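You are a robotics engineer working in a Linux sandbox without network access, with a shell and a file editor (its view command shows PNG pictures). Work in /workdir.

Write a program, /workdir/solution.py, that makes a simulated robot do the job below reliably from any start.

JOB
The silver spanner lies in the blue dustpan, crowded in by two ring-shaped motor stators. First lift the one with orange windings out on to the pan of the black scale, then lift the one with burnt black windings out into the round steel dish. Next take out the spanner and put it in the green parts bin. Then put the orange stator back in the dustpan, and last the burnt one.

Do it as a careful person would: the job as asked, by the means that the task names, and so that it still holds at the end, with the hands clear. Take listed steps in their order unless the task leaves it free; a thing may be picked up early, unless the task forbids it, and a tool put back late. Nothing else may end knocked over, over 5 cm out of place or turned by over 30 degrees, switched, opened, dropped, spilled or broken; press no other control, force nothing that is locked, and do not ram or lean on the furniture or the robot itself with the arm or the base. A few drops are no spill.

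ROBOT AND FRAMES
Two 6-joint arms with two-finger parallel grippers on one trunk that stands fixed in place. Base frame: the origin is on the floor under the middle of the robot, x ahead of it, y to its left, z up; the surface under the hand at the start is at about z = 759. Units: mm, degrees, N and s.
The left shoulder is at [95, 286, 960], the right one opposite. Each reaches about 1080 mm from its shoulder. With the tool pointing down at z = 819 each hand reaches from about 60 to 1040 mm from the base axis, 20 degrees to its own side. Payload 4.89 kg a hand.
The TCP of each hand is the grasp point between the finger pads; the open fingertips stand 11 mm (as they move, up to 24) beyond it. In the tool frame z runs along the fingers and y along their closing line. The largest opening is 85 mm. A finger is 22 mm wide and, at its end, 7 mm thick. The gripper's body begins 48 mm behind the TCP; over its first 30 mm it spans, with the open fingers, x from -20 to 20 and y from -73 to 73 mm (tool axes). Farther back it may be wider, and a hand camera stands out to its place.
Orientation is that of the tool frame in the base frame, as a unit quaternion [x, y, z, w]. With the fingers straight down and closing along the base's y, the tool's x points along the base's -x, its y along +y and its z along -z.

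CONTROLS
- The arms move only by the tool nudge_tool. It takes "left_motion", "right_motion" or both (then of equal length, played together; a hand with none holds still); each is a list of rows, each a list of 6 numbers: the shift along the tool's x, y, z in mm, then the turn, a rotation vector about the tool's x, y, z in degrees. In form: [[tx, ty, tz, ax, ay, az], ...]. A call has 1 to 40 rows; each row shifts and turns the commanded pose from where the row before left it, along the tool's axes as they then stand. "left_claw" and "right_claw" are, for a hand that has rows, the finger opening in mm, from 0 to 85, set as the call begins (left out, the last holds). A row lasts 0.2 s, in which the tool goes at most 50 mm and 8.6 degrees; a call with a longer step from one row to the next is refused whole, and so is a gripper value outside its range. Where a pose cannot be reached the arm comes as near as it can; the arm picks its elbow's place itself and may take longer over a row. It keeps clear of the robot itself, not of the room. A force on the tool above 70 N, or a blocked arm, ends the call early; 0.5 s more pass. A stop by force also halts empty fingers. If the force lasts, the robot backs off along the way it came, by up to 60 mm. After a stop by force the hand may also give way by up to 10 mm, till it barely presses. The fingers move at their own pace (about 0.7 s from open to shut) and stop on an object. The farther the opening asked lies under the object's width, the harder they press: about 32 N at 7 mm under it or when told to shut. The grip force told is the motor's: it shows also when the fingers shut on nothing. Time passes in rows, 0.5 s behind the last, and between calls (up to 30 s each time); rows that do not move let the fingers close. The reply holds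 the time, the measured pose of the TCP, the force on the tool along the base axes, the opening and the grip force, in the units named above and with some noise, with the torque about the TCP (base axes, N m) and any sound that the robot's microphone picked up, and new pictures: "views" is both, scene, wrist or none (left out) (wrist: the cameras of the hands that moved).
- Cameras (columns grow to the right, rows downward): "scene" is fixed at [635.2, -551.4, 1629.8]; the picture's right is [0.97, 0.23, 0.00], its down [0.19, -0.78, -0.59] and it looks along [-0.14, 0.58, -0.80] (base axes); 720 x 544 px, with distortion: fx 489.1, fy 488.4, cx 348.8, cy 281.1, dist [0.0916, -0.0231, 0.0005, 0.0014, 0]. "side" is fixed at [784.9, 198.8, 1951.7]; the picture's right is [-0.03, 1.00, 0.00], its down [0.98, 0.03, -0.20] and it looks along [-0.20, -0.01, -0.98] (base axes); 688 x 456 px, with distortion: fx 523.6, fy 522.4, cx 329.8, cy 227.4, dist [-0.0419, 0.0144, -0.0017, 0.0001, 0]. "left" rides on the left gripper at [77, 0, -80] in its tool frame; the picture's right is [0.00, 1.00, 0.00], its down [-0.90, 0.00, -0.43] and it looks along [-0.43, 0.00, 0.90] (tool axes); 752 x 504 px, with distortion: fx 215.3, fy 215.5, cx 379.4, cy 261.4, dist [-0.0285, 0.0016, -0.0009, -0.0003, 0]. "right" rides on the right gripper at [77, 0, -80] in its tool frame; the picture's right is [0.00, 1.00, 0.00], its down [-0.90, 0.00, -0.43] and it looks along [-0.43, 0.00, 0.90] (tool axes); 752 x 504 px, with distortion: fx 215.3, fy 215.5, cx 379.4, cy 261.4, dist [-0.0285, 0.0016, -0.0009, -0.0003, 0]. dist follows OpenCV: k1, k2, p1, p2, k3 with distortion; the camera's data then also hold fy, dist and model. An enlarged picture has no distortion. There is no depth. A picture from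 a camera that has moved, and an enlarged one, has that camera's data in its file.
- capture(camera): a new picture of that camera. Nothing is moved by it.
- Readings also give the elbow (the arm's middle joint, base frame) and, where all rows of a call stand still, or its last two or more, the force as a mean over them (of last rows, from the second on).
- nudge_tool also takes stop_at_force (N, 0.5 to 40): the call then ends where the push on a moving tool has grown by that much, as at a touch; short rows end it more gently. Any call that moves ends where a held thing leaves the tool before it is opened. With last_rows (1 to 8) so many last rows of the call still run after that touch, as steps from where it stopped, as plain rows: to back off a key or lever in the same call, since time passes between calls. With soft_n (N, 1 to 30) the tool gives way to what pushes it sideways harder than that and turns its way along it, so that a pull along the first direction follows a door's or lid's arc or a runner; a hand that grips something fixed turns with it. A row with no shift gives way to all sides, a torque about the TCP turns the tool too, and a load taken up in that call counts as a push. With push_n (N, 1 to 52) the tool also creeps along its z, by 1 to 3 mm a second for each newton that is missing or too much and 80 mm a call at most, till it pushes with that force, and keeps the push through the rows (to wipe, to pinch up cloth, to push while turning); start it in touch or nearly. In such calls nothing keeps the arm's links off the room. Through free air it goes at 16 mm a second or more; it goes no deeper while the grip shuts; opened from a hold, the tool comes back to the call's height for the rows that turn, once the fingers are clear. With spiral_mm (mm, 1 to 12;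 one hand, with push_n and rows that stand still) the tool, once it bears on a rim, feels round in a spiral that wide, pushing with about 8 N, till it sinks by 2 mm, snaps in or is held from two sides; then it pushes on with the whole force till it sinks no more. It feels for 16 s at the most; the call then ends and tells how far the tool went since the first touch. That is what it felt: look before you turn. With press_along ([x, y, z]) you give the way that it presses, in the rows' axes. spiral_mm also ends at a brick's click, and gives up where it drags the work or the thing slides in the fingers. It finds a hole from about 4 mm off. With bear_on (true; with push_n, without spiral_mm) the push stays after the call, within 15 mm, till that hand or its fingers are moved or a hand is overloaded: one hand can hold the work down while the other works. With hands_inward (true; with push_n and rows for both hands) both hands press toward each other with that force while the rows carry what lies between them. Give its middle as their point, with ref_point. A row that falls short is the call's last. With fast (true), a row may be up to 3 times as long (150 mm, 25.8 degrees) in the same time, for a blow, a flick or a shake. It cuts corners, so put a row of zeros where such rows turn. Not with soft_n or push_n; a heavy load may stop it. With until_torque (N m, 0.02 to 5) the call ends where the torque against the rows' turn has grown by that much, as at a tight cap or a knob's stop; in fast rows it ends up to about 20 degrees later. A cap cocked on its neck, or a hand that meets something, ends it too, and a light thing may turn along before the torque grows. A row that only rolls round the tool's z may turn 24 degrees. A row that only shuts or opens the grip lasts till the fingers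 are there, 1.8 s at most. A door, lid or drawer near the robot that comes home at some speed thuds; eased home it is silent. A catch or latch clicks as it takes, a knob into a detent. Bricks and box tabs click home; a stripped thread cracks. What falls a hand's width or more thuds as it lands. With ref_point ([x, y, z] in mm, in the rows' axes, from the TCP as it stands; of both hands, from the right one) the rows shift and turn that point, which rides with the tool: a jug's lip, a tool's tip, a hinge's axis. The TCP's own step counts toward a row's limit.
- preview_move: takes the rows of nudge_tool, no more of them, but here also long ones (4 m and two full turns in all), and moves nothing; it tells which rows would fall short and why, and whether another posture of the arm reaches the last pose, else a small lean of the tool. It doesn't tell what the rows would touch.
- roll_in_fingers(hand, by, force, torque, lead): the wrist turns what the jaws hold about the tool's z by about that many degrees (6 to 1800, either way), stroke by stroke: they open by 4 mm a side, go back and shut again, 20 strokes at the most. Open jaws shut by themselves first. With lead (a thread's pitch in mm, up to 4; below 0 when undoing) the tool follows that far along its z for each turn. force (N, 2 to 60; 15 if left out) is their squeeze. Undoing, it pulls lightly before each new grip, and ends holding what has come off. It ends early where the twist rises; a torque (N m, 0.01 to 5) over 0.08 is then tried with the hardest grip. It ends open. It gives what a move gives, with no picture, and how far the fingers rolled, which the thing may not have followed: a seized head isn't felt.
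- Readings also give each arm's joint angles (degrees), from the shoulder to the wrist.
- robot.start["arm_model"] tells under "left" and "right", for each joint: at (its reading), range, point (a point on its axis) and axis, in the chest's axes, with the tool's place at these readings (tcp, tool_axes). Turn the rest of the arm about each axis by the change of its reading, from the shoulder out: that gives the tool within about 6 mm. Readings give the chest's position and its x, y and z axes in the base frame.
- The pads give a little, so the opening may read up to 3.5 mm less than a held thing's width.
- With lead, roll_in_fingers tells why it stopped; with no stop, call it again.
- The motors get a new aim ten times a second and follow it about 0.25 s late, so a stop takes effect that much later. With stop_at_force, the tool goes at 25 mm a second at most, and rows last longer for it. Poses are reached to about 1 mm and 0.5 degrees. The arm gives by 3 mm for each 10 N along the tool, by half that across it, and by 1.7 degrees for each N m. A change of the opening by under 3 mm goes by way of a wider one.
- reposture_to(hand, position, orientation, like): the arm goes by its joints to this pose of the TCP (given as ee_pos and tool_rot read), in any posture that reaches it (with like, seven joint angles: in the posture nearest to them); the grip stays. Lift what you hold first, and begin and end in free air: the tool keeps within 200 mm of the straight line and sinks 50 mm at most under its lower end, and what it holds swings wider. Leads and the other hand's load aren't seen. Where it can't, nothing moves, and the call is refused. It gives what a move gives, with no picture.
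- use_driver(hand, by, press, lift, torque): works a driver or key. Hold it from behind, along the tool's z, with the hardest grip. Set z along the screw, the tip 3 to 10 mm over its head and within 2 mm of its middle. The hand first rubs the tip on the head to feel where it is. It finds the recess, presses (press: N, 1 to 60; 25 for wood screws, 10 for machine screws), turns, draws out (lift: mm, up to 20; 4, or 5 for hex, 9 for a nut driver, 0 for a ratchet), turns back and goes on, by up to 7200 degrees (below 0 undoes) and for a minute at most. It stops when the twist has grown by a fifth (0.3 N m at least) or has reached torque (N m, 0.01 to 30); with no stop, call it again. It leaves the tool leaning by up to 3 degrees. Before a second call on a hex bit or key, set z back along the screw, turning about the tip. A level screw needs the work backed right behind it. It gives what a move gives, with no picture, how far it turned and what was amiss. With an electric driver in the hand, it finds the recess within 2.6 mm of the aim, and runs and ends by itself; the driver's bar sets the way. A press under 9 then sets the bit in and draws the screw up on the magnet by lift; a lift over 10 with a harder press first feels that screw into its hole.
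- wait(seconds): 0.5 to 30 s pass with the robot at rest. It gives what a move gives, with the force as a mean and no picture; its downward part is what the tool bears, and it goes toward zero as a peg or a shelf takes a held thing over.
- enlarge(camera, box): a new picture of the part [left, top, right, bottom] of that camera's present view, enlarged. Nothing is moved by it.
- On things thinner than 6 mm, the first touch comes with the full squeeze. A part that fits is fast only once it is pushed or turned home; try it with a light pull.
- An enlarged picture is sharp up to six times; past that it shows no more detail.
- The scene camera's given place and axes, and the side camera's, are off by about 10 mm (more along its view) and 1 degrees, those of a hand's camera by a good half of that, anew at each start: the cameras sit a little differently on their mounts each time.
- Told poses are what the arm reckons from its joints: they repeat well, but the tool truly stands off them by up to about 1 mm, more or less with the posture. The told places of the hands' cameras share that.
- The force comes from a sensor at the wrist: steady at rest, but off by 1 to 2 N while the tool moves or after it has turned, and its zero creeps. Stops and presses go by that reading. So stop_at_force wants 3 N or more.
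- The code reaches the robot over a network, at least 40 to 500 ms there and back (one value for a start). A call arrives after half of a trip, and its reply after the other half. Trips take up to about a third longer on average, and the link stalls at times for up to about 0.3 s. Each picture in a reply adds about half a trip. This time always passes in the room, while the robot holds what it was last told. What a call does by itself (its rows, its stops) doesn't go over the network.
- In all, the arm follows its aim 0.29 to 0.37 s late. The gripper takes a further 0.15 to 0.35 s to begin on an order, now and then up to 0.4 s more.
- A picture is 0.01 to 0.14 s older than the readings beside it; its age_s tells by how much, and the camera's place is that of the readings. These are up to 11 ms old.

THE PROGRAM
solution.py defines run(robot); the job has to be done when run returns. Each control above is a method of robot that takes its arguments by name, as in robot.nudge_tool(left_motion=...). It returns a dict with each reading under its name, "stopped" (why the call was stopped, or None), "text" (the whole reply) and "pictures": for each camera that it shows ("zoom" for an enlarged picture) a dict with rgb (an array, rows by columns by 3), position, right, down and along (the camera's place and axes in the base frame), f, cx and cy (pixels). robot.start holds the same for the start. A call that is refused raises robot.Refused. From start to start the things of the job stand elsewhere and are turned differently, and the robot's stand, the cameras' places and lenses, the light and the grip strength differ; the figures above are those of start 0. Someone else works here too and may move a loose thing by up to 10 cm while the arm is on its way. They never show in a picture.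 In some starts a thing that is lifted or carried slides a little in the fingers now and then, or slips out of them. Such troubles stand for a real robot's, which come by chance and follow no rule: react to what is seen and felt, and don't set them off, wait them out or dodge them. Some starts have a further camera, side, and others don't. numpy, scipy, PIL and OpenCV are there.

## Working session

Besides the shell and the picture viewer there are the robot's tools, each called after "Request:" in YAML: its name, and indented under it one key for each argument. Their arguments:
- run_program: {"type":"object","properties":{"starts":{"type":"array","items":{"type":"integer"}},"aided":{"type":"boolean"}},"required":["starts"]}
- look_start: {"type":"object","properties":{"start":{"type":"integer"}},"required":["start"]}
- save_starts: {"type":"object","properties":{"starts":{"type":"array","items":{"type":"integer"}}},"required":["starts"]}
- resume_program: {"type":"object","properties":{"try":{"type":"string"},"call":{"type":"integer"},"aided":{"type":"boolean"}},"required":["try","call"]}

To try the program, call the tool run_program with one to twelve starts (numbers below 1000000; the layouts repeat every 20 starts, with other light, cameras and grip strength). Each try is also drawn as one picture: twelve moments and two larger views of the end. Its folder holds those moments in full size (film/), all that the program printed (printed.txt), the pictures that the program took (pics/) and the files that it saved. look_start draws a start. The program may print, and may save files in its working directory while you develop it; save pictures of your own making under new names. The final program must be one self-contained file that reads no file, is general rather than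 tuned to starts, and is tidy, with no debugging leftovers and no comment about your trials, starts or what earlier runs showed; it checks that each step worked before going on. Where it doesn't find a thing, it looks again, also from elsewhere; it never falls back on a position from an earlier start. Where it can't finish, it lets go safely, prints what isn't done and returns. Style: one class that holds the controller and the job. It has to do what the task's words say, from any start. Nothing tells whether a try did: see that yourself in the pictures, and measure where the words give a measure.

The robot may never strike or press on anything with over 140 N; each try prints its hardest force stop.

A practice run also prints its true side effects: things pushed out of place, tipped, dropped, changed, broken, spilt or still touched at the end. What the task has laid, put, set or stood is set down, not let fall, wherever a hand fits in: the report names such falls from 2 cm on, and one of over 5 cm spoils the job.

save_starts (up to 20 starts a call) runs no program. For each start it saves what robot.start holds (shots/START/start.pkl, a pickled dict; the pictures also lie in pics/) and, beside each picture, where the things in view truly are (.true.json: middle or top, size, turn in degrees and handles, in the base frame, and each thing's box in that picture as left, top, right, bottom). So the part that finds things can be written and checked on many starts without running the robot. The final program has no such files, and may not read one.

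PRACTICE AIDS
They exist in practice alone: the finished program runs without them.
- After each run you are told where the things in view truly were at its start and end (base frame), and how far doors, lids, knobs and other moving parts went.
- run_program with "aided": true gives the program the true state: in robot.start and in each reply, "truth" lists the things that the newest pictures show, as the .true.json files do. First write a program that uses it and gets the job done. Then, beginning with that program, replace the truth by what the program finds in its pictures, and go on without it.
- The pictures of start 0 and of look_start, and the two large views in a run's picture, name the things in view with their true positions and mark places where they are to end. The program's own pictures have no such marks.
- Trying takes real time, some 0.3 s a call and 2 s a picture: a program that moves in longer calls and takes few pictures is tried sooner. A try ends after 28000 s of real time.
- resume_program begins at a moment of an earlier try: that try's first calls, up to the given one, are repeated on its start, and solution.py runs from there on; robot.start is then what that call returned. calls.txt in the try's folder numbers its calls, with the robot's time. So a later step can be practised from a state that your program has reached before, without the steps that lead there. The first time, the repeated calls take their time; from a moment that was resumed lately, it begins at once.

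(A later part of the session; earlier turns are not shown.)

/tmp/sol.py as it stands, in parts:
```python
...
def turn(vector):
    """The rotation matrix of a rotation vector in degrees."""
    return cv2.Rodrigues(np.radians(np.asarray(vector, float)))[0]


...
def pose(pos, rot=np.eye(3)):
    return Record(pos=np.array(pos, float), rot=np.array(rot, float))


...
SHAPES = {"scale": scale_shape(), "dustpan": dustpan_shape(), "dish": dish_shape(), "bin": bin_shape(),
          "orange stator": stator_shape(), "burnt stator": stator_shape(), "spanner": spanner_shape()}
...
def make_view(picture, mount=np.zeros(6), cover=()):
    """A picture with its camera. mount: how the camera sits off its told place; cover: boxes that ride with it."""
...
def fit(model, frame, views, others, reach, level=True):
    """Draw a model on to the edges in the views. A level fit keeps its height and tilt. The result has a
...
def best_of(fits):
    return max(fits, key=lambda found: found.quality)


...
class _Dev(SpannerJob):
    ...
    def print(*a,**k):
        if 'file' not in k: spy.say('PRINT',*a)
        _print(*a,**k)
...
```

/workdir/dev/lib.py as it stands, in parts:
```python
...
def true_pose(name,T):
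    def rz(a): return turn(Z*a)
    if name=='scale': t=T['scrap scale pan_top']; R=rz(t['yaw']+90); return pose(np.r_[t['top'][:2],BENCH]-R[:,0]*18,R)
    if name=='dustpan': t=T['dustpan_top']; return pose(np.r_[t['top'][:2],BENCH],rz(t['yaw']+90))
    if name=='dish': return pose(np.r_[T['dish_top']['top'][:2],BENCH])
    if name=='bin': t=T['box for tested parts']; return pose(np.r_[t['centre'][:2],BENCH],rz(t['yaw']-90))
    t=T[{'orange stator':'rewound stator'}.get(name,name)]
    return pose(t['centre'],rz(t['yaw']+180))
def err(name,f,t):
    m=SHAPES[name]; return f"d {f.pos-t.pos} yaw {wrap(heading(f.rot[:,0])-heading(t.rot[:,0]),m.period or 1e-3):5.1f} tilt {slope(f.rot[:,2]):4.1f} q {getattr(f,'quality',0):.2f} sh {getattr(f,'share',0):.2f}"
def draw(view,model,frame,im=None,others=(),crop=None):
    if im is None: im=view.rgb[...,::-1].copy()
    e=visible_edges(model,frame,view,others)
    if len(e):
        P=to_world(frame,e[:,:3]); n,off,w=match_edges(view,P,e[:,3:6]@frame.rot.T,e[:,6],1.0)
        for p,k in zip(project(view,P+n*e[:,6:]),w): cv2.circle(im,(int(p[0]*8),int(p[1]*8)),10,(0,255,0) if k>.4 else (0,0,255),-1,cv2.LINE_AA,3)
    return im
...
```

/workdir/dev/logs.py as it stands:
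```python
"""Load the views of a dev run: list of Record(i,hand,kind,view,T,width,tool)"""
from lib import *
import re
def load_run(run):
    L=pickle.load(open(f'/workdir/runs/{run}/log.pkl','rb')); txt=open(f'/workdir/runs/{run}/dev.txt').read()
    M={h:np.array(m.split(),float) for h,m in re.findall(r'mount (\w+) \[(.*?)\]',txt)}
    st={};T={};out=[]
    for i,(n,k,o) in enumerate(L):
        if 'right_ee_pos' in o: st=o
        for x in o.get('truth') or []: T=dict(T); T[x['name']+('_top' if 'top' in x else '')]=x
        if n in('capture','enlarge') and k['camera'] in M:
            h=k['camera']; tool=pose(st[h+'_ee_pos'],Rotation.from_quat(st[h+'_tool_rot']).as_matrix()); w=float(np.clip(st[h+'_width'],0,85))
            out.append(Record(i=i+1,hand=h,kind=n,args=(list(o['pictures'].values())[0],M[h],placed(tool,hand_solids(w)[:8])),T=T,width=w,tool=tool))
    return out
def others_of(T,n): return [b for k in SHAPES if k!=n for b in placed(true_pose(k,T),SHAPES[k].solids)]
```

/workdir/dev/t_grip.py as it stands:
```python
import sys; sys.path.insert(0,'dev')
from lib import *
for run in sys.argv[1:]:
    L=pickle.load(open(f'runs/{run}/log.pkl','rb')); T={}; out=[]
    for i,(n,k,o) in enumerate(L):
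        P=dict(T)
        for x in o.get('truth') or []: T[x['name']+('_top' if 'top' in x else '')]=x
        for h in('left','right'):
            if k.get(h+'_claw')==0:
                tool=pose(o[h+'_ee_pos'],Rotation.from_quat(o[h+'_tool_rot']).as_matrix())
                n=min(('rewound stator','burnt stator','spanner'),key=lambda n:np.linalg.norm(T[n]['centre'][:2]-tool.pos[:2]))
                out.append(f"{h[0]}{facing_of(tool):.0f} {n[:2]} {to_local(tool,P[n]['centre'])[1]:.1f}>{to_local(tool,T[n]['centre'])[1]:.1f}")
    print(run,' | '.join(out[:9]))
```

Request:
run_program:
  starts: [101,103,105,108,110,112,115,117]
  aided: true

```text
start 101: the program ran to its end; ended at 317 s after 169 calls; force stops 0; side effects: none; picture: runs/008_start101/film.png
truly, at the start (base frame, mm): rewound stator middle [702.0, -46.0, 786.0], turned -90.0 degrees; scrap scale pan top [640.0, -346.0, 777.0], turned -90.0 degrees; burnt stator middle [602.0, -46.0, 786.0], turned -90.0 degrees; dish top [652.0, 214.0, 773.0], turned -90.0 degrees; spanner middle [652.0, -56.0, 768.0], turned -90.0 degrees; box for tested parts middle [612.0, 573.0, 821.0], turned -170.0 degrees; dustpan top [652.0, -46.0, 764.0], turned -90.0 degrees; scrap scale tare button middle [536.0, -401.0, 778.0], slid to -0.0 (shut 0.0, open 2.0); scrap scale middle [622.0, -346.0, 768.0], turned -90.0 degrees; dustpan middle [652.0, -9.0, 791.0], turned -90.0 degrees
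truly, at the end (base frame, mm): rewound stator middle [702.0, -44.0, 786.0], turned -91.0 degrees; scrap scale pan top [640.0, -346.0, 777.0], turned -90.0 degrees; burnt stator middle [602.0, -47.0, 786.0], turned -90.0 degrees; dish top [652.0, 214.0, 773.0], turned -90.0 degrees; spanner middle [612.0, 573.0, 767.0], turned -80.0 degrees; box for tested parts middle [612.0, 573.0, 821.0], turned -170.0 degrees; dustpan top [652.0, -46.0, 764.0], turned -90.0 degrees; scrap scale tare button middle [536.0, -401.0, 778.0], slid to -0.0 (shut 0.0, open 2.0); scrap scale middle [622.0, -346.0, 768.0], turned -90.0 degrees
truly, parts that move: scrap scale tare button slides from 0 (shut) to 2 (open) mm: -0 at the start, -0 to -0 on the way, -0 at the end; meter switch turns from 0 (shut) to 90 (open) degrees: 0 at the start, 0 to 0 on the way, 0 at the end; left front guard clip turns from 0 (shut) to 90 (open) degrees: 90 at the start, 90 to 90 on the way, 90 at the end
The orange stator lies on the scale.
The burnt stator lies in the dish.
The spanner lies in the bin.
The orange stator lies in the dustpan.
The burnt stator lies in the dustpan.

start 103: the program ran to its end; ended at 458 s after 233 calls; force stops 0; side effects: none; picture: runs/008_start103/film.png
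truly, at the start (base frame, mm): rewound stator middle [802.0, -17.0, 786.0], turned -90.0 degrees; scrap scale pan top [740.0, -317.0, 777.0], turned -90.0 degrees; burnt stator middle [702.0, -17.0, 786.0], turned -90.0 degrees; dish top [752.0, 243.0, 773.0], turned -90.0 degrees; spanner middle [752.0, -27.0, 768.0], turned -90.0 degrees; box for tested parts middle [836.0, 484.0, 821.0], turned -59.0 degrees; dustpan top [752.0, -17.0, 764.0], turned -90.0 degrees; steel parts dish middle [752.0, 243.0, 780.0], turned -90.0 degrees
truly, at the end (base frame, mm): rewound stator middle [740.0, -317.0, 800.0], turned -90.0 degrees; scrap scale pan top [740.0, -317.0, 777.0], turned -90.0 degrees; burnt stator middle [753.0, 241.0, 796.0], turned 0.0 degrees; dish top [752.0, 243.0, 773.0], turned -90.0 degrees; spanner middle [752.0, -27.0, 768.0], turned -90.0 degrees; box for tested parts middle [836.0, 484.0, 821.0], turned -59.0 degrees; dustpan top [752.0, -17.0, 764.0], turned -90.0 degrees; scrap scale tare button middle [636.0, -372.0, 778.0], slid to -0.0 (shut 0.0, open 2.0)
truly, parts that move: scrap scale tare button slides from 0 (shut) to 2 (open) mm: -0 at the start, -0 to -0 on the way, -0 at the end; left front guard clip turns from 0 (shut) to 90 (open) degrees: 90 at the start, 90 to 90 on the way, 90 at the end; meter switch turns from 0 (shut) to 90 (open) degrees: 0 at the start, 0 to 0 on the way, 0 at the end
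The orange stator lies on the scale.
The burnt stator lies in the dish.
No hand fits round the spanner as it lies and takes it to the bin.
No hand fits round the spanner as it lies and takes it to the bin.
No hand fits round the spanner as it lies and takes it to the bin.
No hand fits round the spanner as it lies and takes it to the bin.
No hand fits round the spanner as it lies and takes it to the bin.
No hand fits round the spanner as it lies and takes it to the bin.
No hand fits round the spanner as it lies and takes it to the bin.
No hand fits round the spanner as it lies and takes it to the bin.
No hand fits round the spanner as it lies and takes it to the bin.
No hand fits round the spanner as it lies and takes it to the bin.
Not done: the spanner to the bin.
Not done: the orange stator to the dustpan.
Not done: the burnt stator to the dustpan.

start 105: the program ran to its end; ended at 338 s after 188 calls; force stops 0; side effects: none; picture: runs/008_start105/film.png
truly, at the start (base frame, mm): rewound stator middle [702.0, 142.0, 786.0], turned -90.0 degrees; scrap scale pan top [640.0, -158.0, 777.0], turned -90.0 degrees; burnt stator middle [602.0, 142.0, 786.0], turned -90.0 degrees; dish top [652.0, 402.0, 773.0], turned -90.0 degrees; spanner middle [652.0, 132.0, 768.0], turned -90.0 degrees; box for tested parts middle [685.0, 732.0, 821.0], turned 11.0 degrees; dustpan top [652.0, 142.0, 764.0], turned -90.0 degrees; steel parts dish middle [652.0, 402.0, 780.0], turned -90.0 degrees; scrap scale tare button middle [536.0, -213.0, 778.0], slid to -0.0 (shut 0.0, open 2.0); scrap scale middle [622.0, -158.0, 768.0], turned -90.0 degrees; dustpan middle [652.0, 179.0, 791.0], turned -90.0 degrees
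truly, at the end (base frame, mm): rewound stator middle [702.0, 142.0, 786.0], turned -91.0 degrees; scrap scale pan top [640.0, -158.0, 777.0], turned -90.0 degrees; burnt stator middle [604.0, 143.0, 786.0], turned -90.0 degrees; dish top [652.0, 402.0, 773.0], turned -90.0 degrees; spanner middle [686.0, 733.0, 767.0], turned -78.0 degrees; box for tested parts middle [685.0, 732.0, 821.0], turned 11.0 degrees; dustpan top [652.0, 142.0, 764.0], turned -90.0 degrees; steel parts dish middle [652.0, 402.0, 780.0], turned -90.0 degrees
truly, parts that move: scrap scale tare button slides from 0 (shut) to 2 (open) mm: -0 at the start, -0 to -0 on the way, -0 at the end; left front guard clip turns from 0 (shut) to 90 (open) degrees: 90 at the start, 90 to 90 on the way, 90 at the end; press ram slides from 0 (shut) to 44 (open) mm: -0 at the start, -0 to -0 on the way, -0 at the end
The orange stator lies on the scale.
The burnt stator lies in the dish.
The spanner is not in the fingers.
The spanner lies in the bin.
The orange stator lies in the dustpan.
The burnt stator lies in the dustpan.

start 108: the program ran to its end; ended at 380 s after 194 calls; force stops 0; side effects: none; picture: runs/008_start108/film.png
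truly, at the start (base frame, mm): rewound stator middle [752.0, 111.0, 786.0], turned -90.0 degrees; scrap scale pan top [690.0, -189.0, 777.0], turned -90.0 degrees; burnt stator middle [652.0, 111.0, 786.0], turned -90.0 degrees; dish top [702.0, 371.0, 773.0], turned -90.0 degrees; spanner middle [702.0, 101.0, 768.0], turned -90.0 degrees; box for tested parts middle [747.0, 643.0, 821.0], turned 128.0 degrees; dustpan top [702.0, 111.0, 764.0], turned -90.0 degrees
truly, at the end (base frame, mm): rewound stator middle [754.0, 112.0, 786.0], turned -90.0 degrees; scrap scale pan top [690.0, -189.0, 777.0], turned -90.0 degrees; burnt stator middle [652.0, 110.0, 786.0], turned 89.0 degrees; dish top [702.0, 371.0, 773.0], turned -90.0 degrees; spanner middle [746.0, 640.0, 767.0], turned -141.0 degrees; box for tested parts middle [747.0, 643.0, 821.0], turned 128.0 degrees; dustpan top [702.0, 111.0, 764.0], turned -90.0 degrees
truly, parts that move: left front guard clip turns from 0 (shut) to 90 (open) degrees: 90 at the start, 90 to 90 on the way, 90 at the end; scrap scale tare button slides from 0 (shut) to 2 (open) mm: -0 at the start, -0 to -0 on the way, -0 at the end; press ram slides from 0 (shut) to 44 (open) mm: -0 at the start, -0 to -0 on the way, -0 at the end
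The orange stator lies on the scale.
The burnt stator lies in the dish.
The spanner lies in the bin.
The orange stator lies in the dustpan.
The burnt stator lies in the dustpan.

start 110: the program ran to its end; ended at 544 s after 231 calls; force stops 0; side effects: none; picture: runs/008_start110/film.png
truly, at the start (base frame, mm): rewound stator middle [752.0, 44.0, 786.0], turned -90.0 degrees; scrap scale pan top [690.0, -256.0, 777.0], turned -90.0 degrees; burnt stator middle [652.0, 44.0, 786.0], turned -90.0 degrees; dish top [702.0, 304.0, 773.0], turned -90.0 degrees; spanner middle [702.0, 34.0, 768.0], turned -90.0 degrees; box for tested parts middle [720.0, 605.0, 821.0], turned 68.0 degrees; dustpan top [702.0, 44.0, 764.0], turned -90.0 degrees; steel parts dish middle [702.0, 304.0, 780.0], turned -90.0 degrees; scrap scale tare button middle [586.0, -311.0, 778.0], slid to -0.0 (shut 0.0, open 2.0); dustpan middle [702.0, 82.0, 791.0], turned -90.0 degrees
truly, at the end (base frame, mm): rewound stator middle [690.0, -255.0, 800.0], turned -89.0 degrees; scrap scale pan top [690.0, -256.0, 777.0], turned -90.0 degrees; burnt stator middle [703.0, 302.0, 796.0], turned 0.0 degrees; dish top [702.0, 304.0, 773.0], turned -90.0 degrees; spanner middle [702.0, 34.0, 768.0], turned -90.0 degrees; box for tested parts middle [788.0, 641.0, 821.0], turned 68.0 degrees; dustpan top [702.0, 44.0, 764.0], turned -90.0 degrees; scrap scale tare button middle [586.0, -311.0, 778.0], slid to -0.0 (shut 0.0, open 2.0)
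truly, parts that move: scrap scale tare button slides from 0 (shut) to 2 (open) mm: -0 at the start, -0 to -0 on the way, -0 at the end; left front guard clip turns from 0 (shut) to 90 (open) degrees: 90 at the start, 90 to 90 on the way, 90 at the end; meter switch turns from 0 (shut) to 90 (open) degrees: 0 at the start, 0 to 0 on the way, 0 at the end; press ram slides from 0 (shut) to 44 (open) mm: -0 at the start, -0 to -0 on the way, -0 at the end; right front guard clip turns from 0 (shut) to 90 (open) degrees: 90 at the start, 90 to 90 on the way, 90 at the end
The orange stator lies on the scale.
The burnt stator lies in the dish.
The spanner is no longer seen where it was.
The spanner is no longer seen where it was.
The spanner is no longer seen where it was.
The spanner is no longer seen where it was.
The spanner is no longer seen where it was.
The spanner is no longer seen where it was.
The spanner is no longer seen where it was.
The spanner is no longer seen where it was.
The spanner is no longer seen where it was.
The spanner is no longer seen where it was.
Not done: the spanner to the bin.
Not done: the orange stator to the dustpan.
Not done: the burnt stator to the dustpan.

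start 112: the program ran to its end; ended at 320 s after 171 calls; force stops 0; side effects: none; picture: runs/008_start112/film.png
truly, at the start (base frame, mm): rewound stator middle [702.0, -137.0, 786.0], turned -90.0 degrees; scrap scale pan top [640.0, -437.0, 777.0], turned -90.0 degrees; burnt stator middle [602.0, -137.0, 786.0], turned -90.0 degrees; dish top [652.0, 123.0, 773.0], turned -90.0 degrees; spanner middle [652.0, -147.0, 768.0], turned -90.0 degrees; box for tested parts middle [603.0, 382.0, 821.0], turned -124.0 degrees; dustpan top [652.0, -137.0, 764.0], turned -90.0 degrees; steel parts dish middle [652.0, 123.0, 780.0], turned -90.0 degrees; scrap scale tare button middle [536.0, -492.0, 778.0], slid to -0.0 (shut 0.0, open 2.0); scrap scale middle [622.0, -437.0, 768.0], turned -90.0 degrees
truly, at the end (base frame, mm): rewound stator middle [703.0, -136.0, 786.0], turned -89.0 degrees; scrap scale pan top [640.0, -437.0, 777.0], turned -90.0 degrees; burnt stator middle [603.0, -137.0, 786.0], turned -91.0 degrees; dish top [652.0, 123.0, 773.0], turned -90.0 degrees; spanner middle [606.0, 383.0, 767.0], turned -33.0 degrees; box for tested parts middle [603.0, 382.0, 821.0], turned -124.0 degrees; dustpan top [652.0, -137.0, 764.0], turned -90.0 degrees; scrap scale tare button middle [536.0, -492.0, 778.0], slid to -0.0 (shut 0.0, open 2.0); scrap scale middle [622.0, -437.0, 768.0], turned -90.0 degrees
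truly, parts that move: scrap scale tare button slides from 0 (shut) to 2 (open) mm: -0 at the start, -0 to -0 on the way, -0 at the end; meter switch turns from 0 (shut) to 90 (open) degrees: 0 at the start, 0 to 0 on the way, 0 at the end; left front guard clip turns from 0 (shut) to 90 (open) degrees: 90 at the start, 90 to 90 on the way, 90 at the end
The orange stator lies on the scale.
The burnt stator lies in the dish.
The spanner lies in the bin.
The orange stator lies in the dustpan.
The burnt stator lies in the dustpan.

start 115: the program ran to its end; ended at 367 s after 185 calls; force stops 0; side effects: none; picture: runs/008_start115/film.png
truly, at the start (base frame, mm): rewound stator middle [752.0, 83.0, 786.0], turned -90.0 degrees; scrap scale pan top [690.0, -217.0, 777.0], turned -90.0 degrees; burnt stator middle [652.0, 83.0, 786.0], turned -90.0 degrees; dish top [702.0, 343.0, 773.0], turned -90.0 degrees; spanner middle [702.0, 73.0, 768.0], turned -90.0 degrees; box for tested parts middle [665.0, 623.0, 821.0], turned -18.0 degrees; dustpan top [702.0, 83.0, 764.0], turned -90.0 degrees; scrap scale tare button middle [586.0, -272.0, 778.0], slid to -0.0 (shut 0.0, open 2.0); steel parts dish middle [702.0, 343.0, 780.0], turned -90.0 degrees
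truly, at the end (base frame, mm): rewound stator middle [752.0, 82.0, 786.0], turned -90.0 degrees; scrap scale pan top [690.0, -217.0, 777.0], turned -90.0 degrees; burnt stator middle [654.0, 84.0, 786.0], turned -91.0 degrees; dish top [702.0, 343.0, 773.0], turned -90.0 degrees; spanner middle [666.0, 623.0, 767.0], turned -109.0 degrees; box for tested parts middle [665.0, 623.0, 821.0], turned -18.0 degrees; dustpan top [702.0, 83.0, 764.0], turned -90.0 degrees
truly, parts that move: scrap scale tare button slides from 0 (shut) to 2 (open) mm: -0 at the start, -0 to -0 on the way, -0 at the end; left front guard clip turns from 0 (shut) to 90 (open) degrees: 90 at the start, 90 to 90 on the way, 90 at the end; press ram slides from 0 (shut) to 44 (open) mm: -0 at the start, -0 to -0 on the way, -0 at the end
The orange stator lies on the scale.
The burnt stator lies in the dish.
The fingers met something on their way down to the spanner.
The spanner lies in the bin.
The orange stator lies in the dustpan.
The burnt stator lies in the dustpan.

start 117: the program ran to its end; ended at 351 s after 180 calls; force stops 0; side effects: none; picture: runs/008_start117/film.png
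truly, at the start (base frame, mm): rewound stator middle [752.0, 51.0, 786.0], turned -90.0 degrees; scrap scale pan top [690.0, -249.0, 777.0], turned -90.0 degrees; burnt stator middle [652.0, 51.0, 786.0], turned -90.0 degrees; dish top [702.0, 311.0, 773.0], turned -90.0 degrees; spanner middle [702.0, 41.0, 768.0], turned -90.0 degrees; box for tested parts middle [698.0, 555.0, 821.0], turned 111.0 degrees; dustpan top [702.0, 51.0, 764.0], turned -90.0 degrees; steel parts dish middle [702.0, 311.0, 780.0], turned -90.0 degrees; scrap scale tare button middle [586.0, -304.0, 778.0], slid to -0.0 (shut 0.0, open 2.0)
truly, at the end (base frame, mm): rewound stator middle [754.0, 52.0, 786.0], turned -90.0 degrees; scrap scale pan top [690.0, -249.0, 777.0], turned -90.0 degrees; burnt stator middle [651.0, 52.0, 786.0], turned -90.0 degrees; dish top [702.0, 311.0, 773.0], turned -90.0 degrees; spanner middle [696.0, 555.0, 767.0], turned -159.0 degrees; box for tested parts middle [698.0, 555.0, 821.0], turned 111.0 degrees; dustpan top [702.0, 51.0, 764.0], turned -90.0 degrees; scrap scale tare button middle [586.0, -304.0, 778.0], slid to -0.0 (shut 0.0, open 2.0)
truly, parts that move: scrap scale tare button slides from 0 (shut) to 2 (open) mm: -0 at the start, -0 to -0 on the way, -0 at the end; left front guard clip turns from 0 (shut) to 90 (open) degrees: 90 at the start, 90 to 90 on the way, 90 at the end; press ram slides from 0 (shut) to 44 (open) mm: -0 at the start, -0 to -0 on the way, -0 at the end
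The orange stator lies on the scale.
The burnt stator lies in the dish.
The spanner lies in the bin.
The orange stator lies in the dustpan.
The burnt stator lies in the dustpan.
```

```bash
cd /workdir; echo ---103; grep -E "BAD|MISS|PRINT|EVENT|plan|CRASH|preview|mount" runs/008_start103/dev.txt | cut -c1-220 | head -32; echo ---110; grep -E "BAD|MISS|PRINT|EVENT|plan|CRASH|mount|find spanner" runs/008_start110/dev.txt | cut -c1-200 | head -40
```

```text
---103
[  1    0.0] find dustpan n1  OK q 0.49 sh 0.94 rival 0.00 tried 4 err [-7.8 -3.7  0. ] yaw -0.4 tilt 0 BAD 0.8s
[  1    0.0] find dustpan n1  OK q 0.46 sh 0.91 rival 0.00 tried 5 err [-11.    7.4   0. ] yaw -0.3 tilt 0 BAD 1.0s
[  1    0.0] find dustpan n1  OK q 0.69 sh 0.92 rival 0.36 tried 5 err [ 11.3 -16.8   0. ] yaw -1.1 tilt 0 BAD 0.8s
[ 12   21.3] mount left [ 5.95  2.19 -4.88 -0.73 -0.51 -0.23] 5
[ 23   41.8] mount right [ -2.39   0.58 -16.24   0.     0.47  -0.49] 5
[ 34   66.1]  preview every row is in reach
[ 34   66.1] plan orange stator scale right grasp [0. 0. 0.] facing 0 slope 0 -> seat [ 740. -316.  800.] facing 0 cost 0.0 0.4s
[ 52   93.4] PRINT The orange stator lies on the scale.
[ 64  107.3]  preview every row is in reach
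[ 64  107.3] plan burnt stator dish left grasp [0. 0. 0.] facing -0 slope 0 -> seat [753. 244. 796.] facing 75 cost 3.5 2.8s
[ 94  172.6]  preview every row is in reach
[ 94  172.6] plan burnt stator dish left grasp [0. 0. 0.] facing -0 slope 0 -> seat [753. 244. 796.] facing 75 cost 3.5 2.8s
[123  238.6] find spanner n2  OK q 0.60 sh 0.48 rival 0.53 tried 13 err [121.4  11.5  -1. ] yaw 1.7 tilt 0 BAD 0.9s
[124  238.6]  preview every row is in reach
[124  238.6] plan burnt stator dish left grasp [0. 0. 0.] facing 0 slope 0 -> seat [753. 244. 796.] facing 75 cost 3.5 3.2s
[142  274.7] PRINT The burnt stator lies in the dish.
[153  290.5] find spanner n2 deep OK q 0.83 sh 0.62 rival 0.70 tried 85 err [124.  -27.9  12.6] yaw 179.3 tilt 15 BAD 12.2s
[155  309.4] PRINT No hand fits round the spanner as it lies and takes it to the bin.
[161  316.4] find spanner n2 deep OK q 0.86 sh 0.53 rival 0.38 tried 5 err [123.2 -25.6  13.3] yaw 179.9 tilt 16 BAD 0.4s
[163  323.6] PRINT No hand fits round the spanner as it lies and takes it to the bin.
[169  330.5] find spanner n2 deep OK q 0.70 sh 0.37 rival 0.00 tried 5 err [127.2 -28.7   6.6] yaw 177.9 tilt 12 BAD 0.3s
[171  337.2] PRINT No hand fits round the spanner as it lies and takes it to the bin.
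[177  344.4] find spanner n2 deep OK q 0.83 sh 0.57 rival 0.36 tried 5 err [122.1 -26.5  14.8] yaw 178.8 tilt 14 BAD 0.4s
[179  351.6] PRINT No hand fits round the spanner as it lies and takes it to the bin.
[185  358.4] find spanner n2 deep OK q 0.85 sh 0.54 rival 0.40 tried 5 err [123.5 -26.5  12.7] yaw 178.8 tilt 14 BAD 0.4s
[187  365.3] PRINT No hand fits round the spanner as it lies and takes it to the bin.
[193  372.2] find spanner n2 deep OK q 0.83 sh 0.61 rival 0.36 tried 5 err [123.5 -23.2  13.7] yaw 179.6 tilt 15 BAD 0.4s
[195  379.1] PRINT No hand fits round the spanner as it lies and takes it to the bin.
[201  386.0] find spanner n2 deep OK q 0.78 sh 0.67 rival 0.37 tried 5 err [124.1 -13.8  15.8] yaw 179.7 tilt 15 BAD 0.3s
[203  392.8] PRINT No hand fits round the spanner as it lies and takes it to the bin.
[209  399.6] find spanner n2 deep OK q 0.83 sh 0.64 rival 0.35 tried 5 err [127.6 -13.2  11.7] yaw 173.0 tilt 3 BAD 0.3s
[211  406.5] PRINT No hand fits round the spanner as it lies and takes it to the bin.
---110
[  1    0.0] find dustpan n1  OK q 0.59 sh 0.93 rival 0.34 tried 4 err [-4.9  9.7  0. ] yaw -0.1 tilt 0 BAD 0.9s
[ 12   20.5] mount left [-5.7   6.84 -8.95 -0.52  0.26  0.08] 5
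[ 23   43.7] mount right [-7.43  1.41 -5.83 -0.09 -0.15  0.16] 5
[ 23   43.7] find spanner n4  OK q 0.52 sh 0.44 rival 0.48 tried 20 err [136.4 -55.5  -4. ] yaw -6.3 tilt 0 BAD 2.4s
[ 34   76.0] find spanner n2  MISS q 0.40 sh 0.50 rival 0.28 tried 13 err [136.  -47.5  -4. ] yaw -3.4 tilt 0 0.7s
[ 36   83.6] plan orange stator scale right grasp [0. 0. 0.] facing 0 slope 0 -> seat [ 690. -253.  800.] facing 0 cost 0.0 0.4s
[ 54  117.3] PRINT The orange stator lies on the scale.
[ 66  134.3] plan burnt stator dish left grasp [0. 0. 0.] facing 0 slope 0 -> seat [703. 307. 796.] facing 45 cost 3.0 2.3s
[ 96  204.3] plan burnt stator dish left grasp [0. 0. 0.] facing 0 slope 0 -> seat [703. 308. 796.] facing 45 cost 2.8 2.1s
[116  245.8] PRINT The burnt stator lies in the dish.
[117  250.7] EVENT moved box for tested parts [720. 605. 821.] -> [788. 641. 821.] 68.0 0
[131  270.5] find spanner n2 deep OK q 0.72 sh 0.87 rival 0.43 tried 85 err [119.1 -17.6  26.4] yaw 179.8 tilt 15 BAD 10.8s
[133  287.5] plan spanner bin left grasp [-15.  -0.  19.] facing 90 slope 15 -> seat [801. 638. 786.] facing -22 cost 15.1 4.7s
[136  298.0] find spanner n1  MISS q 0.31 sh 1.00 rival 0.00 tried 5 err [116.8 -15.7  26.4] yaw -179.1 tilt 15 0.1s
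[136  298.0] PRINT The spanner is no longer seen where it was.
[142  306.4] find spanner n2 deep OK q 0.55 sh 1.00 rival 0.28 tried 5 err [108.7 -24.8  43.5] yaw -173.6 tilt 27 BAD 0.5s
[143  306.4] plan spanner bin left grasp [-13.   0.  16.] facing 96 slope 3 -> seat [799. 639. 783.] facing -22 cost 41.3 4.0s
[146  317.7] find spanner n1  MISS q 0.24 sh 1.00 rival 0.00 tried 5 err [115.6 -24.8  43.5] yaw -174.8 tilt 27 0.1s
[146  317.7] PRINT The spanner is no longer seen where it was.
[152  326.1] find spanner n2 deep OK q 0.76 sh 0.74 rival 0.76 tried 85 err [124.  -26.   12.3] yaw 178.9 tilt 14 BAD 11.5s
[153  326.1] plan spanner bin left grasp [-8.  0. 18.] facing 89 slope 2 -> seat [795. 640. 785.] facing -22 cost 28.3 5.1s
[156  349.3] find spanner n1  MISS q 0.29 sh 0.96 rival 0.00 tried 5 err [130.6 -22.6  12.3] yaw 179.0 tilt 14 0.1s
[156  349.3] PRINT The spanner is no longer seen where it was.
[162  357.5] find spanner n2 deep OK q 0.63 sh 0.64 rival 0.47 tried 85 err [125.4 -23.5  12.2] yaw 177.4 tilt 14 BAD 9.9s
[163  357.5] plan spanner bin left grasp [-8.  0. 18.] facing 87 slope 2 -> seat [795. 640. 785.] facing -22 cost 28.3 4.9s
[166  378.1] find spanner n1  MISS q 0.32 sh 0.91 rival 0.00 tried 5 err [132.9 -17.1  12.2] yaw 176.9 tilt 14 0.1s
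[166  378.1] PRINT The spanner is no longer seen where it was.
[172  386.2] find spanner n2 deep OK q 0.65 sh 0.61 rival 0.35 tried 5 err [124.3 -27.9  10.3] yaw 177.8 tilt 12 BAD 0.3s
[173  386.2] plan spanner bin left grasp [-8.  0. 18.] facing 88 slope 0 -> seat [795. 640. 785.] facing -22 cost 28.3 4.5s
[176  396.8] find spanner n1  MISS q 0.25 sh 0.94 rival 0.00 tried 5 err [126.8 -31.9  10.3] yaw 170.1 tilt 12 0.1s
[176  396.8] PRINT The spanner is no longer seen where it was.
[182  404.8] find spanner n2 deep OK q 0.74 sh 0.61 rival 0.52 tried 85 err [123.5 -28.7  11.6] yaw 178.9 tilt 14 BAD 10.5s
[183  404.8] plan spanner bin left grasp [-8.  0. 18.] facing 89 slope 2 -> seat [795. 640. 785.] facing -22 cost 28.3 5.0s
[186  426.9] find spanner n1  MISS q 0.31 sh 0.96 rival 0.00 tried 5 err [126.9 -27.1  11.6] yaw 179.2 tilt 14 0.1s
[186  426.9] PRINT The spanner is no longer seen where it was.
[192  435.0] find spanner n2 deep OK q 0.70 sh 0.63 rival 0.53 tried 85 err [123.3 -28.7  12.6] yaw 179.1 tilt 14 BAD 11.7s
[193  435.0] plan spanner bin left grasp [-8.  0. 18.] facing 89 slope 2 -> seat [795. 640. 785.] facing -22 cost 28.3 4.8s
[196  457.3] find spanner n1  MISS q 0.31 sh 0.96 rival 0.00 tried 5 err [126.8 -18.7  12.6] yaw 179.1 tilt 14 0.1s
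[196  457.3] PRINT The spanner is no longer seen where it was.
[202  465.3] find spanner n2 deep OK q 0.75 sh 0.97 rival 0.63 tried 85 err [118.2 -30.3  26.7] yaw 179.8 tilt 16 BAD 9.7s
```

```bash
cd /workdir; for s in 101 105 108 112 115 117; do echo ---$s; grep -E "BAD|MISS|EVENT|CRASH|mount" runs/008_start$s/dev.txt | cut -c1-200 | head -14; done; python dev/t_grip.py 008_start101 008_start103 008_start105 008_start108 008_start110 008_start112 008_start115 008_start117 | cut -c1-200
```

```text
---101
[ 12   19.8] mount left [ 0.17 -2.1  -3.25  0.28  0.03  0.26] 5
[ 23   42.3] mount right [ 1.56  3.26  6.64  0.23 -0.09 -0.53] 5
---105
[  1    0.0] find dustpan n1  OK q 0.65 sh 0.92 rival 0.33 tried 4 err [-2.   6.7  0. ] yaw 0.2 tilt 0 BAD 0.9s
[ 12   19.3] mount left [ 1.8  -2.5  14.24 -0.98  0.21  0.03] 5
[ 23   40.0] mount right [-4.31  2.41 -1.91  0.35 -0.21  0.59] 5
[178  320.6] find scale n1  OK q 0.75 sh 0.50 rival 0.00 tried 1 err [-0.2  6.4  0. ] yaw -2.1 tilt 0 BAD 0.0s
---108
[ 12   21.3] mount left [ 5.13  1.77  2.39 -0.19  0.07 -0.28] 5
[ 23   43.4] mount right [-0.47 -2.06 -5.81  0.32  0.02 -0.26] 5
---112
[ 12   19.2] mount left [ -2.09   4.22 -10.28  -0.4   -0.23  -0.15] 5
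[ 23   41.5] mount right [ 1.13 -0.83 -4.6  -0.04  0.27 -0.81] 5
[161  300.1] find scale n1  OK q 0.73 sh 0.74 rival 0.00 tried 1 err [0.2 7.  0. ] yaw -1.5 tilt 0 BAD 0.0s
---115
[  1    0.0] find dustpan n1  OK q 0.70 sh 0.93 rival 0.30 tried 4 err [-6.5  0.1  0. ] yaw -0.4 tilt 0 BAD 0.8s
[ 12   20.8] mount left [3.31 2.8  7.86 0.19 0.42 0.39] 5
[ 23   44.4] mount right [-2.77 -1.84  7.57 -0.79  0.41  0.32] 5
[100  201.8] find spanner n1  OK q 0.69 sh 0.95 rival 0.00 tried 5 err [-2.   2.8 -5.1] yaw -0.1 tilt 5 BAD 0.1s
[175  345.8] find scale n1  OK q 0.70 sh 0.54 rival 0.00 tried 1 err [-0.5  8.9  0. ] yaw -0.8 tilt 0 BAD 0.0s
---117
[ 12   20.1] mount left [-0.67 -6.34  6.94  0.01  0.28  0.05] 5
[ 23   42.0] mount right [ 3.8   2.63 -1.13  0.06 -0.07 -0.11] 5
[170  329.9] find scale n1  OK q 0.79 sh 0.66 rival 0.00 tried 1 err [-2.   6.5  0. ] yaw -1.8 tilt 0 BAD 0.0s
008_start101 r-0 re -0.7>0.3 | l-0 bu -0.0>-0.0 | l-90 sp 0.8>0.8 | r-1 re -0.9>0.1 | l-75 bu -0.8>-0.8
008_start103 r0 re -0.3>-0.3 | l0 bu -0.7>-0.7 | l0 bu -0.1>-0.1 | l-0 bu -0.6>-0.6
008_start105 l-0 re 0.3>0.3 | l-0 bu -1.3>0.7 | l-91 sp -0.8>0.2 | l-90 sp -1.1>0.9 | r1 re -0.9>-0.9 | l90 bu 0.4>0.4
008_start108 l0 re -0.3>-0.3 | l-0 bu -0.5>-0.5 | l90 sp -2.4>-1.4 | l91 sp -2.1>-1.1 | r1 re -0.5>0.5 | l-90 bu 1.0>-0.0
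008_start110 r0 re -0.0>-0.0 | l0 bu -0.9>0.1 | l-0 bu -0.3>-0.3
008_start112 r0 re -1.8>0.2 | l-0 bu -1.9>0.1 | l-90 sp -1.6>1.4 | r2 re -0.7>-0.7 | r90 bu -0.1>-0.1
008_start115 r-0 re -1.0>-1.0 | l0 bu -1.2>0.8 | l90 sp -1.1>-1.1 | r-0 re -0.4>-0.4 | l-90 bu -0.7>0.3
008_start117 r0 re -0.7>0.3 | l-0 bu -0.6>0.4 | l90 sp -1.8>-0.8 | r0 re -1.0>0.0 | l90 bu -1.0>-0.0
```

```bash
cd /workdir; grep -E "find (spanner|burnt|dish)|PRINT|plan" runs/008_start103/dev.txt | cut -c1-170 | head -42; echo; grep -E "find (spanner)|PRINT|plan" runs/008_start110/dev.txt | cut -c1-170 | head -14;  grep -E "find burnt.*deep" runs/008_start110/dev.txt | cut -c1-170 | head -14; echo; grep -E "find (spanner)|PRINT" runs/008_start115/dev.txt | cut -c1-170 | head -20
```

```text
[ 23   41.8] find dish n4  OK q 0.75 sh 0.79 rival 0.26 tried 16 err [1.4 1.6 0. ] yaw 0.0 tilt 0 1.4s
[ 23   41.8] find burnt stator n4  OK q 0.66 sh 0.83 rival 0.25 tried 20 err [ 0.4  0.8 -0.6] yaw 0.0 tilt 0 2.6s
[ 23   41.8] find spanner n4  OK q 0.53 sh 1.00 rival 0.44 tried 20 err [ 0.4 -0.5 -1. ] yaw 0.6 tilt 0 2.1s
[ 33   66.1] find dish n2  OK q 0.73 sh 0.80 rival 0.00 tried 1 err [-0.8  2.6  0. ] yaw 0.0 tilt 0 0.0s
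[ 33   66.1] find burnt stator n2  OK q 0.79 sh 0.81 rival 0.00 tried 5 err [ 0.1  0.6 -0.6] yaw 0.1 tilt 0 0.2s
[ 33   66.1] find spanner n2  OK q 0.56 sh 0.97 rival 0.00 tried 5 err [-0.   1.3 -1. ] yaw -0.7 tilt 0 0.1s
[ 34   66.1] plan orange stator scale right grasp [0. 0. 0.] facing 0 slope 0 -> seat [ 740. -316.  800.] facing 0 cost 0.0 0.4s
[ 52   93.4] PRINT The orange stator lies on the scale.
[ 57  102.8] find dish n2  OK q 0.79 sh 0.87 rival 0.00 tried 1 err [1.3 0.9 0. ] yaw 0.0 tilt 0 0.1s
[ 63  107.3] find dish n2  OK q 0.82 sh 0.78 rival 0.00 tried 1 err [1.5 1.1 0. ] yaw 0.0 tilt 0 0.1s
[ 63  107.3] find spanner n2  OK q 0.48 sh 0.84 rival 0.47 tried 13 err [ 0.1  4.3 -1. ] yaw -0.1 tilt 0 0.9s
[ 63  107.3] find burnt stator n2 deep OK q 0.69 sh 0.79 rival 0.00 tried 5 err [ 1.   0.7 -0.6] yaw -0.1 tilt 0 0.8s
[ 64  107.3] plan burnt stator dish left grasp [0. 0. 0.] facing -0 slope 0 -> seat [753. 244. 796.] facing 75 cost 3.5 2.8s
[ 67  114.4] find burnt stator n1  OK q 0.69 sh 0.69 rival 0.00 tried 5 err [ 0.8  0.9 -0.6] yaw -0.1 tilt 0 0.1s
[ 72  126.8] find dish n1  OK q 0.85 sh 0.47 rival 0.00 tried 1 err [ 0.9 -0.5  0. ] yaw 0.0 tilt 0 0.0s
[ 74  134.3] find dish n1  OK q 0.85 sh 0.56 rival 0.00 tried 1 err [1.4 1.1 0. ] yaw 0.0 tilt 0 0.0s
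[ 76  141.7] find dish n1  OK q 0.86 sh 0.49 rival 0.00 tried 1 err [ 0.8 -0.4  0. ] yaw 0.0 tilt 0 0.0s
[ 78  149.0] find dish n1  OK q 0.88 sh 0.57 rival 0.00 tried 1 err [1.5 1.1 0. ] yaw 0.0 tilt 0 0.0s
[ 87  167.8] find dish n2  OK q 0.79 sh 0.88 rival 0.00 tried 1 err [1.3 0.7 0. ] yaw 0.0 tilt 0 0.1s
[ 93  172.6] find dish n2  OK q 0.79 sh 0.78 rival 0.00 tried 1 err [1.2 0.8 0. ] yaw 0.0 tilt 0 0.1s
[ 93  172.6] find spanner n2  OK q 0.52 sh 0.88 rival 0.45 tried 13 err [ 0.4  0.8 -1. ] yaw -1.3 tilt 0 0.7s
[ 93  172.6] find burnt stator n2 deep OK q 0.69 sh 0.79 rival 0.00 tried 5 err [ 1.4  0.4 -0.6] yaw -0.0 tilt 0 0.6s
[ 94  172.6] plan burnt stator dish left grasp [0. 0. 0.] facing -0 slope 0 -> seat [753. 244. 796.] facing 75 cost 3.5 2.8s
[ 97  179.6] find burnt stator n1  OK q 0.65 sh 0.69 rival 0.00 tried 5 err [ 1.2  0.5 -0.6] yaw 0.0 tilt 0 0.1s
[102  192.4] find dish n1  OK q 0.82 sh 0.46 rival 0.00 tried 1 err [ 0.7 -0.2  0. ] yaw 0.0 tilt 0 0.0s
[104  200.2] find dish n1  OK q 0.85 sh 0.57 rival 0.00 tried 1 err [1.5 1.2 0. ] yaw 0.0 tilt 0 0.0s
[106  207.6] find dish n1  OK q 0.85 sh 0.48 rival 0.00 tried 1 err [ 1.  -0.3  0. ] yaw 0.0 tilt 0 0.0s
[108  214.8] find dish n1  OK q 0.81 sh 0.56 rival 0.00 tried 1 err [1.3 1.1 0. ] yaw 0.0 tilt 0 0.0s
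[117  233.6] find dish n2  OK q 0.76 sh 0.88 rival 0.00 tried 1 err [1.3 0.7 0. ] yaw 0.0 tilt 0 0.0s
[123  238.6] find dish n2  OK q 0.82 sh 0.78 rival 0.00 tried 1 err [1.4 0.7 0. ] yaw 0.0 tilt 0 0.1s
[123  238.6] find spanner n2  OK q 0.60 sh 0.48 rival 0.53 tried 13 err [121.4  11.5  -1. ] yaw 1.7 tilt 0 BAD 0.9s
[123  238.6] find burnt stator n2 deep OK q 0.69 sh 0.79 rival 0.00 tried 5 err [ 1.4  0.5 -0.6] yaw 0.0 tilt 0 0.8s
[124  238.6] plan burnt stator dish left grasp [0. 0. 0.] facing 0 slope 0 -> seat [753. 244. 796.] facing 75 cost 3.5 3.2s
[127  246.3] find burnt stator n1  OK q 0.67 sh 0.69 rival 0.00 tried 5 err [ 1.2  0.6 -0.6] yaw 0.1 tilt 0 0.1s
[132  259.1] find dish n1  OK q 0.86 sh 0.47 rival 0.00 tried 1 err [ 0.7 -0.7  0. ] yaw 0.0 tilt 0 0.0s
[142  274.7] find dish n2  OK q 0.77 sh 0.89 rival 0.00 tried 1 err [1.6 1.2 0. ] yaw 0.0 tilt 0 0.1s
[142  274.7] find burnt stator n2 deep OK q 0.71 sh 0.79 rival 0.00 tried 5 err [ 1.   0.5 -0.1] yaw -0.1 tilt 0 0.7s
[142  274.7] PRINT The burnt stator lies in the dish.
[146  280.4] find dish n2  OK q 0.85 sh 0.74 rival 0.00 tried 1 err [0.8 0.4 0. ] yaw 0.0 tilt 0 0.1s
[153  290.5] find dish n2  OK q 0.77 sh 0.70 rival 0.00 tried 1 err [0.7 0.7 0. ] yaw 0.0 tilt 0 0.1s
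[153  290.5] find spanner n2 deep OK q 0.83 sh 0.62 rival 0.70 tried 85 err [124.  -27.9  12.6] yaw 179.3 tilt 15 BAD 12.2s
[155  309.4] PRINT No hand fits round the spanner as it lies and takes it to the bin.

[ 23   43.7] find spanner n4  OK q 0.52 sh 0.44 rival 0.48 tried 20 err [136.4 -55.5  -4. ] yaw -6.3 tilt 0 BAD 2.4s
[ 34   76.0] find spanner n2  MISS q 0.40 sh 0.50 rival 0.28 tried 13 err [136.  -47.5  -4. ] yaw -3.4 tilt 0 0.7s
[ 36   83.6] plan orange stator scale right grasp [0. 0. 0.] facing 0 slope 0 -> seat [ 690. -253.  800.] facing 0 cost 0.0 0.4s
[ 54  117.3] PRINT The orange stator lies on the scale.
[ 66  134.3] plan burnt stator dish left grasp [0. 0. 0.] facing 0 slope 0 -> seat [703. 307. 796.] facing 45 cost 3.0 2.3s
[ 96  204.3] plan burnt stator dish left grasp [0. 0. 0.] facing 0 slope 0 -> seat [703. 308. 796.] facing 45 cost 2.8 2.1s
[116  245.8] PRINT The burnt stator lies in the dish.
[131  270.5] find spanner n2 deep OK q 0.72 sh 0.87 rival 0.43 tried 85 err [119.1 -17.6  26.4] yaw 179.8 tilt 15 BAD 10.8s
[133  287.5] plan spanner bin left grasp [-15.  -0.  19.] facing 90 slope 15 -> seat [801. 638. 786.] facing -22 cost 15.1 4.7s
[136  298.0] find spanner n1  MISS q 0.31 sh 1.00 rival 0.00 tried 5 err [116.8 -15.7  26.4] yaw -179.1 tilt 15 0.1s
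[136  298.0] PRINT The spanner is no longer seen where it was.
[142  306.4] find spanner n2 deep OK q 0.55 sh 1.00 rival 0.28 tried 5 err [108.7 -24.8  43.5] yaw -173.6 tilt 27 BAD 0.5s
[143  306.4] plan spanner bin left grasp [-13.   0.  16.] facing 96 slope 3 -> seat [799. 639. 783.] facing -22 cost 41.3 4.0s
[146  317.7] find spanner n1  MISS q 0.24 sh 1.00 rival 0.00 tried 5 err [115.6 -24.8  43.5] yaw -174.8 tilt 27 0.1s
[ 65  134.3] find burnt stator n2 deep OK q 0.69 sh 0.79 rival 0.00 tried 5 err [ 1.3  1.5 -0.6] yaw 0.0 tilt 0 0.7s
[ 95  204.3] find burnt stator n2 deep OK q 0.69 sh 0.79 rival 0.00 tried 5 err [ 1.1  1.  -0.6] yaw 0.3 tilt 0 0.8s
[116  245.8] find burnt stator n2 deep OK q 0.72 sh 0.79 rival 0.00 tried 5 err [ 1.6  1.4 -0.1] yaw 0.3 tilt 0 0.6s

[ 23   44.4] find spanner n4  OK q 0.48 sh 0.88 rival 0.45 tried 20 err [-0.3  2.2 -1. ] yaw 1.4 tilt 0 2.4s
[ 34   76.1] find spanner n2  OK q 0.54 sh 1.00 rival 0.41 tried 13 err [-0.4  1.7 -1. ] yaw -0.7 tilt 0 0.8s
[ 54  116.2] PRINT The orange stator lies on the scale.
[ 65  132.4] find spanner n2  OK q 0.45 sh 0.89 rival 0.39 tried 13 err [-0.8 -0.3 -1. ] yaw 1.3 tilt 0 0.8s
[ 86  179.6] PRINT The burnt stator lies in the dish.
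[ 96  193.8] find spanner n2 deep OK q 0.75 sh 0.91 rival 0.00 tried 5 err [ 0.9  1.6 -5.1] yaw 0.5 tilt 5 0.5s
[100  201.8] find spanner n1  OK q 0.69 sh 0.95 rival 0.00 tried 5 err [-2.   2.8 -5.1] yaw -0.1 tilt 5 BAD 0.1s
[102  208.4] PRINT The fingers met something on their way down to the spanner.
[109  218.8] find spanner n2 deep OK q 0.72 sh 1.00 rival 0.00 tried 5 err [-0.4  1.6 -1. ] yaw -1.1 tilt 0 0.4s
[113  227.4] find spanner n1  OK q 0.68 sh 1.00 rival 0.00 tried 5 err [-1.3  1.3 -1. ] yaw 0.2 tilt 0 0.1s
[129  260.7] find spanner n2 deep OK q 0.76 sh 1.00 rival 0.00 tried 5 err [-0.7  1.1 -0.5] yaw 0.6 tilt 3 0.3s
[129  260.7] PRINT The spanner lies in the bin.
[160  317.5] PRINT The orange stator lies in the dustpan.
[185  360.5] PRINT The burnt stator lies in the dustpan.
```

```bash
cd /workdir; cat > /tmp/t11.py <<'E'
import sys; sys.path.insert(0,'dev')
from logs import *
ims=[]
for run,idx,e,yaw,tilt in(('008_start110',(199,202),[118.2,-30.3,26.7],179.8,16),('008_start103',(150,153),[124,-27.9,12.6],179.3,15)):
    D=[d for d in load_run(run) if d.kind=='enlarge' and d.i in idx]
    V=[make_view(*d.args) for d in D]; t=true_pose('spanner',D[0].T); o=others_of(D[0].T,'spanner'); m=SHAPES['spanner']
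    fs=[fit(m,pose(t.pos+e,t.rot@turn(Z*yaw)@turn(Y*s*tilt)),V,o,2.5,False) for s in(1,-1)]
    f=best_of(fs); print(len(V),err('spanner',f,t))
    for v in V: ims.append(draw(v,m,f,others=o))
cv2.imwrite('view/a.png',np.vstack([np.hstack(ims[:2]),np.hstack(ims[2:])]))
E
python /tmp/t11.py
```

```text
2 d [117.34 -30.99  26.74] yaw 177.6 tilt 17.4 q 0.27 sh 0.92
2 d [122.78 -27.57  13.97] yaw 178.8 tilt 15.2 q 0.21 sh 0.79
```

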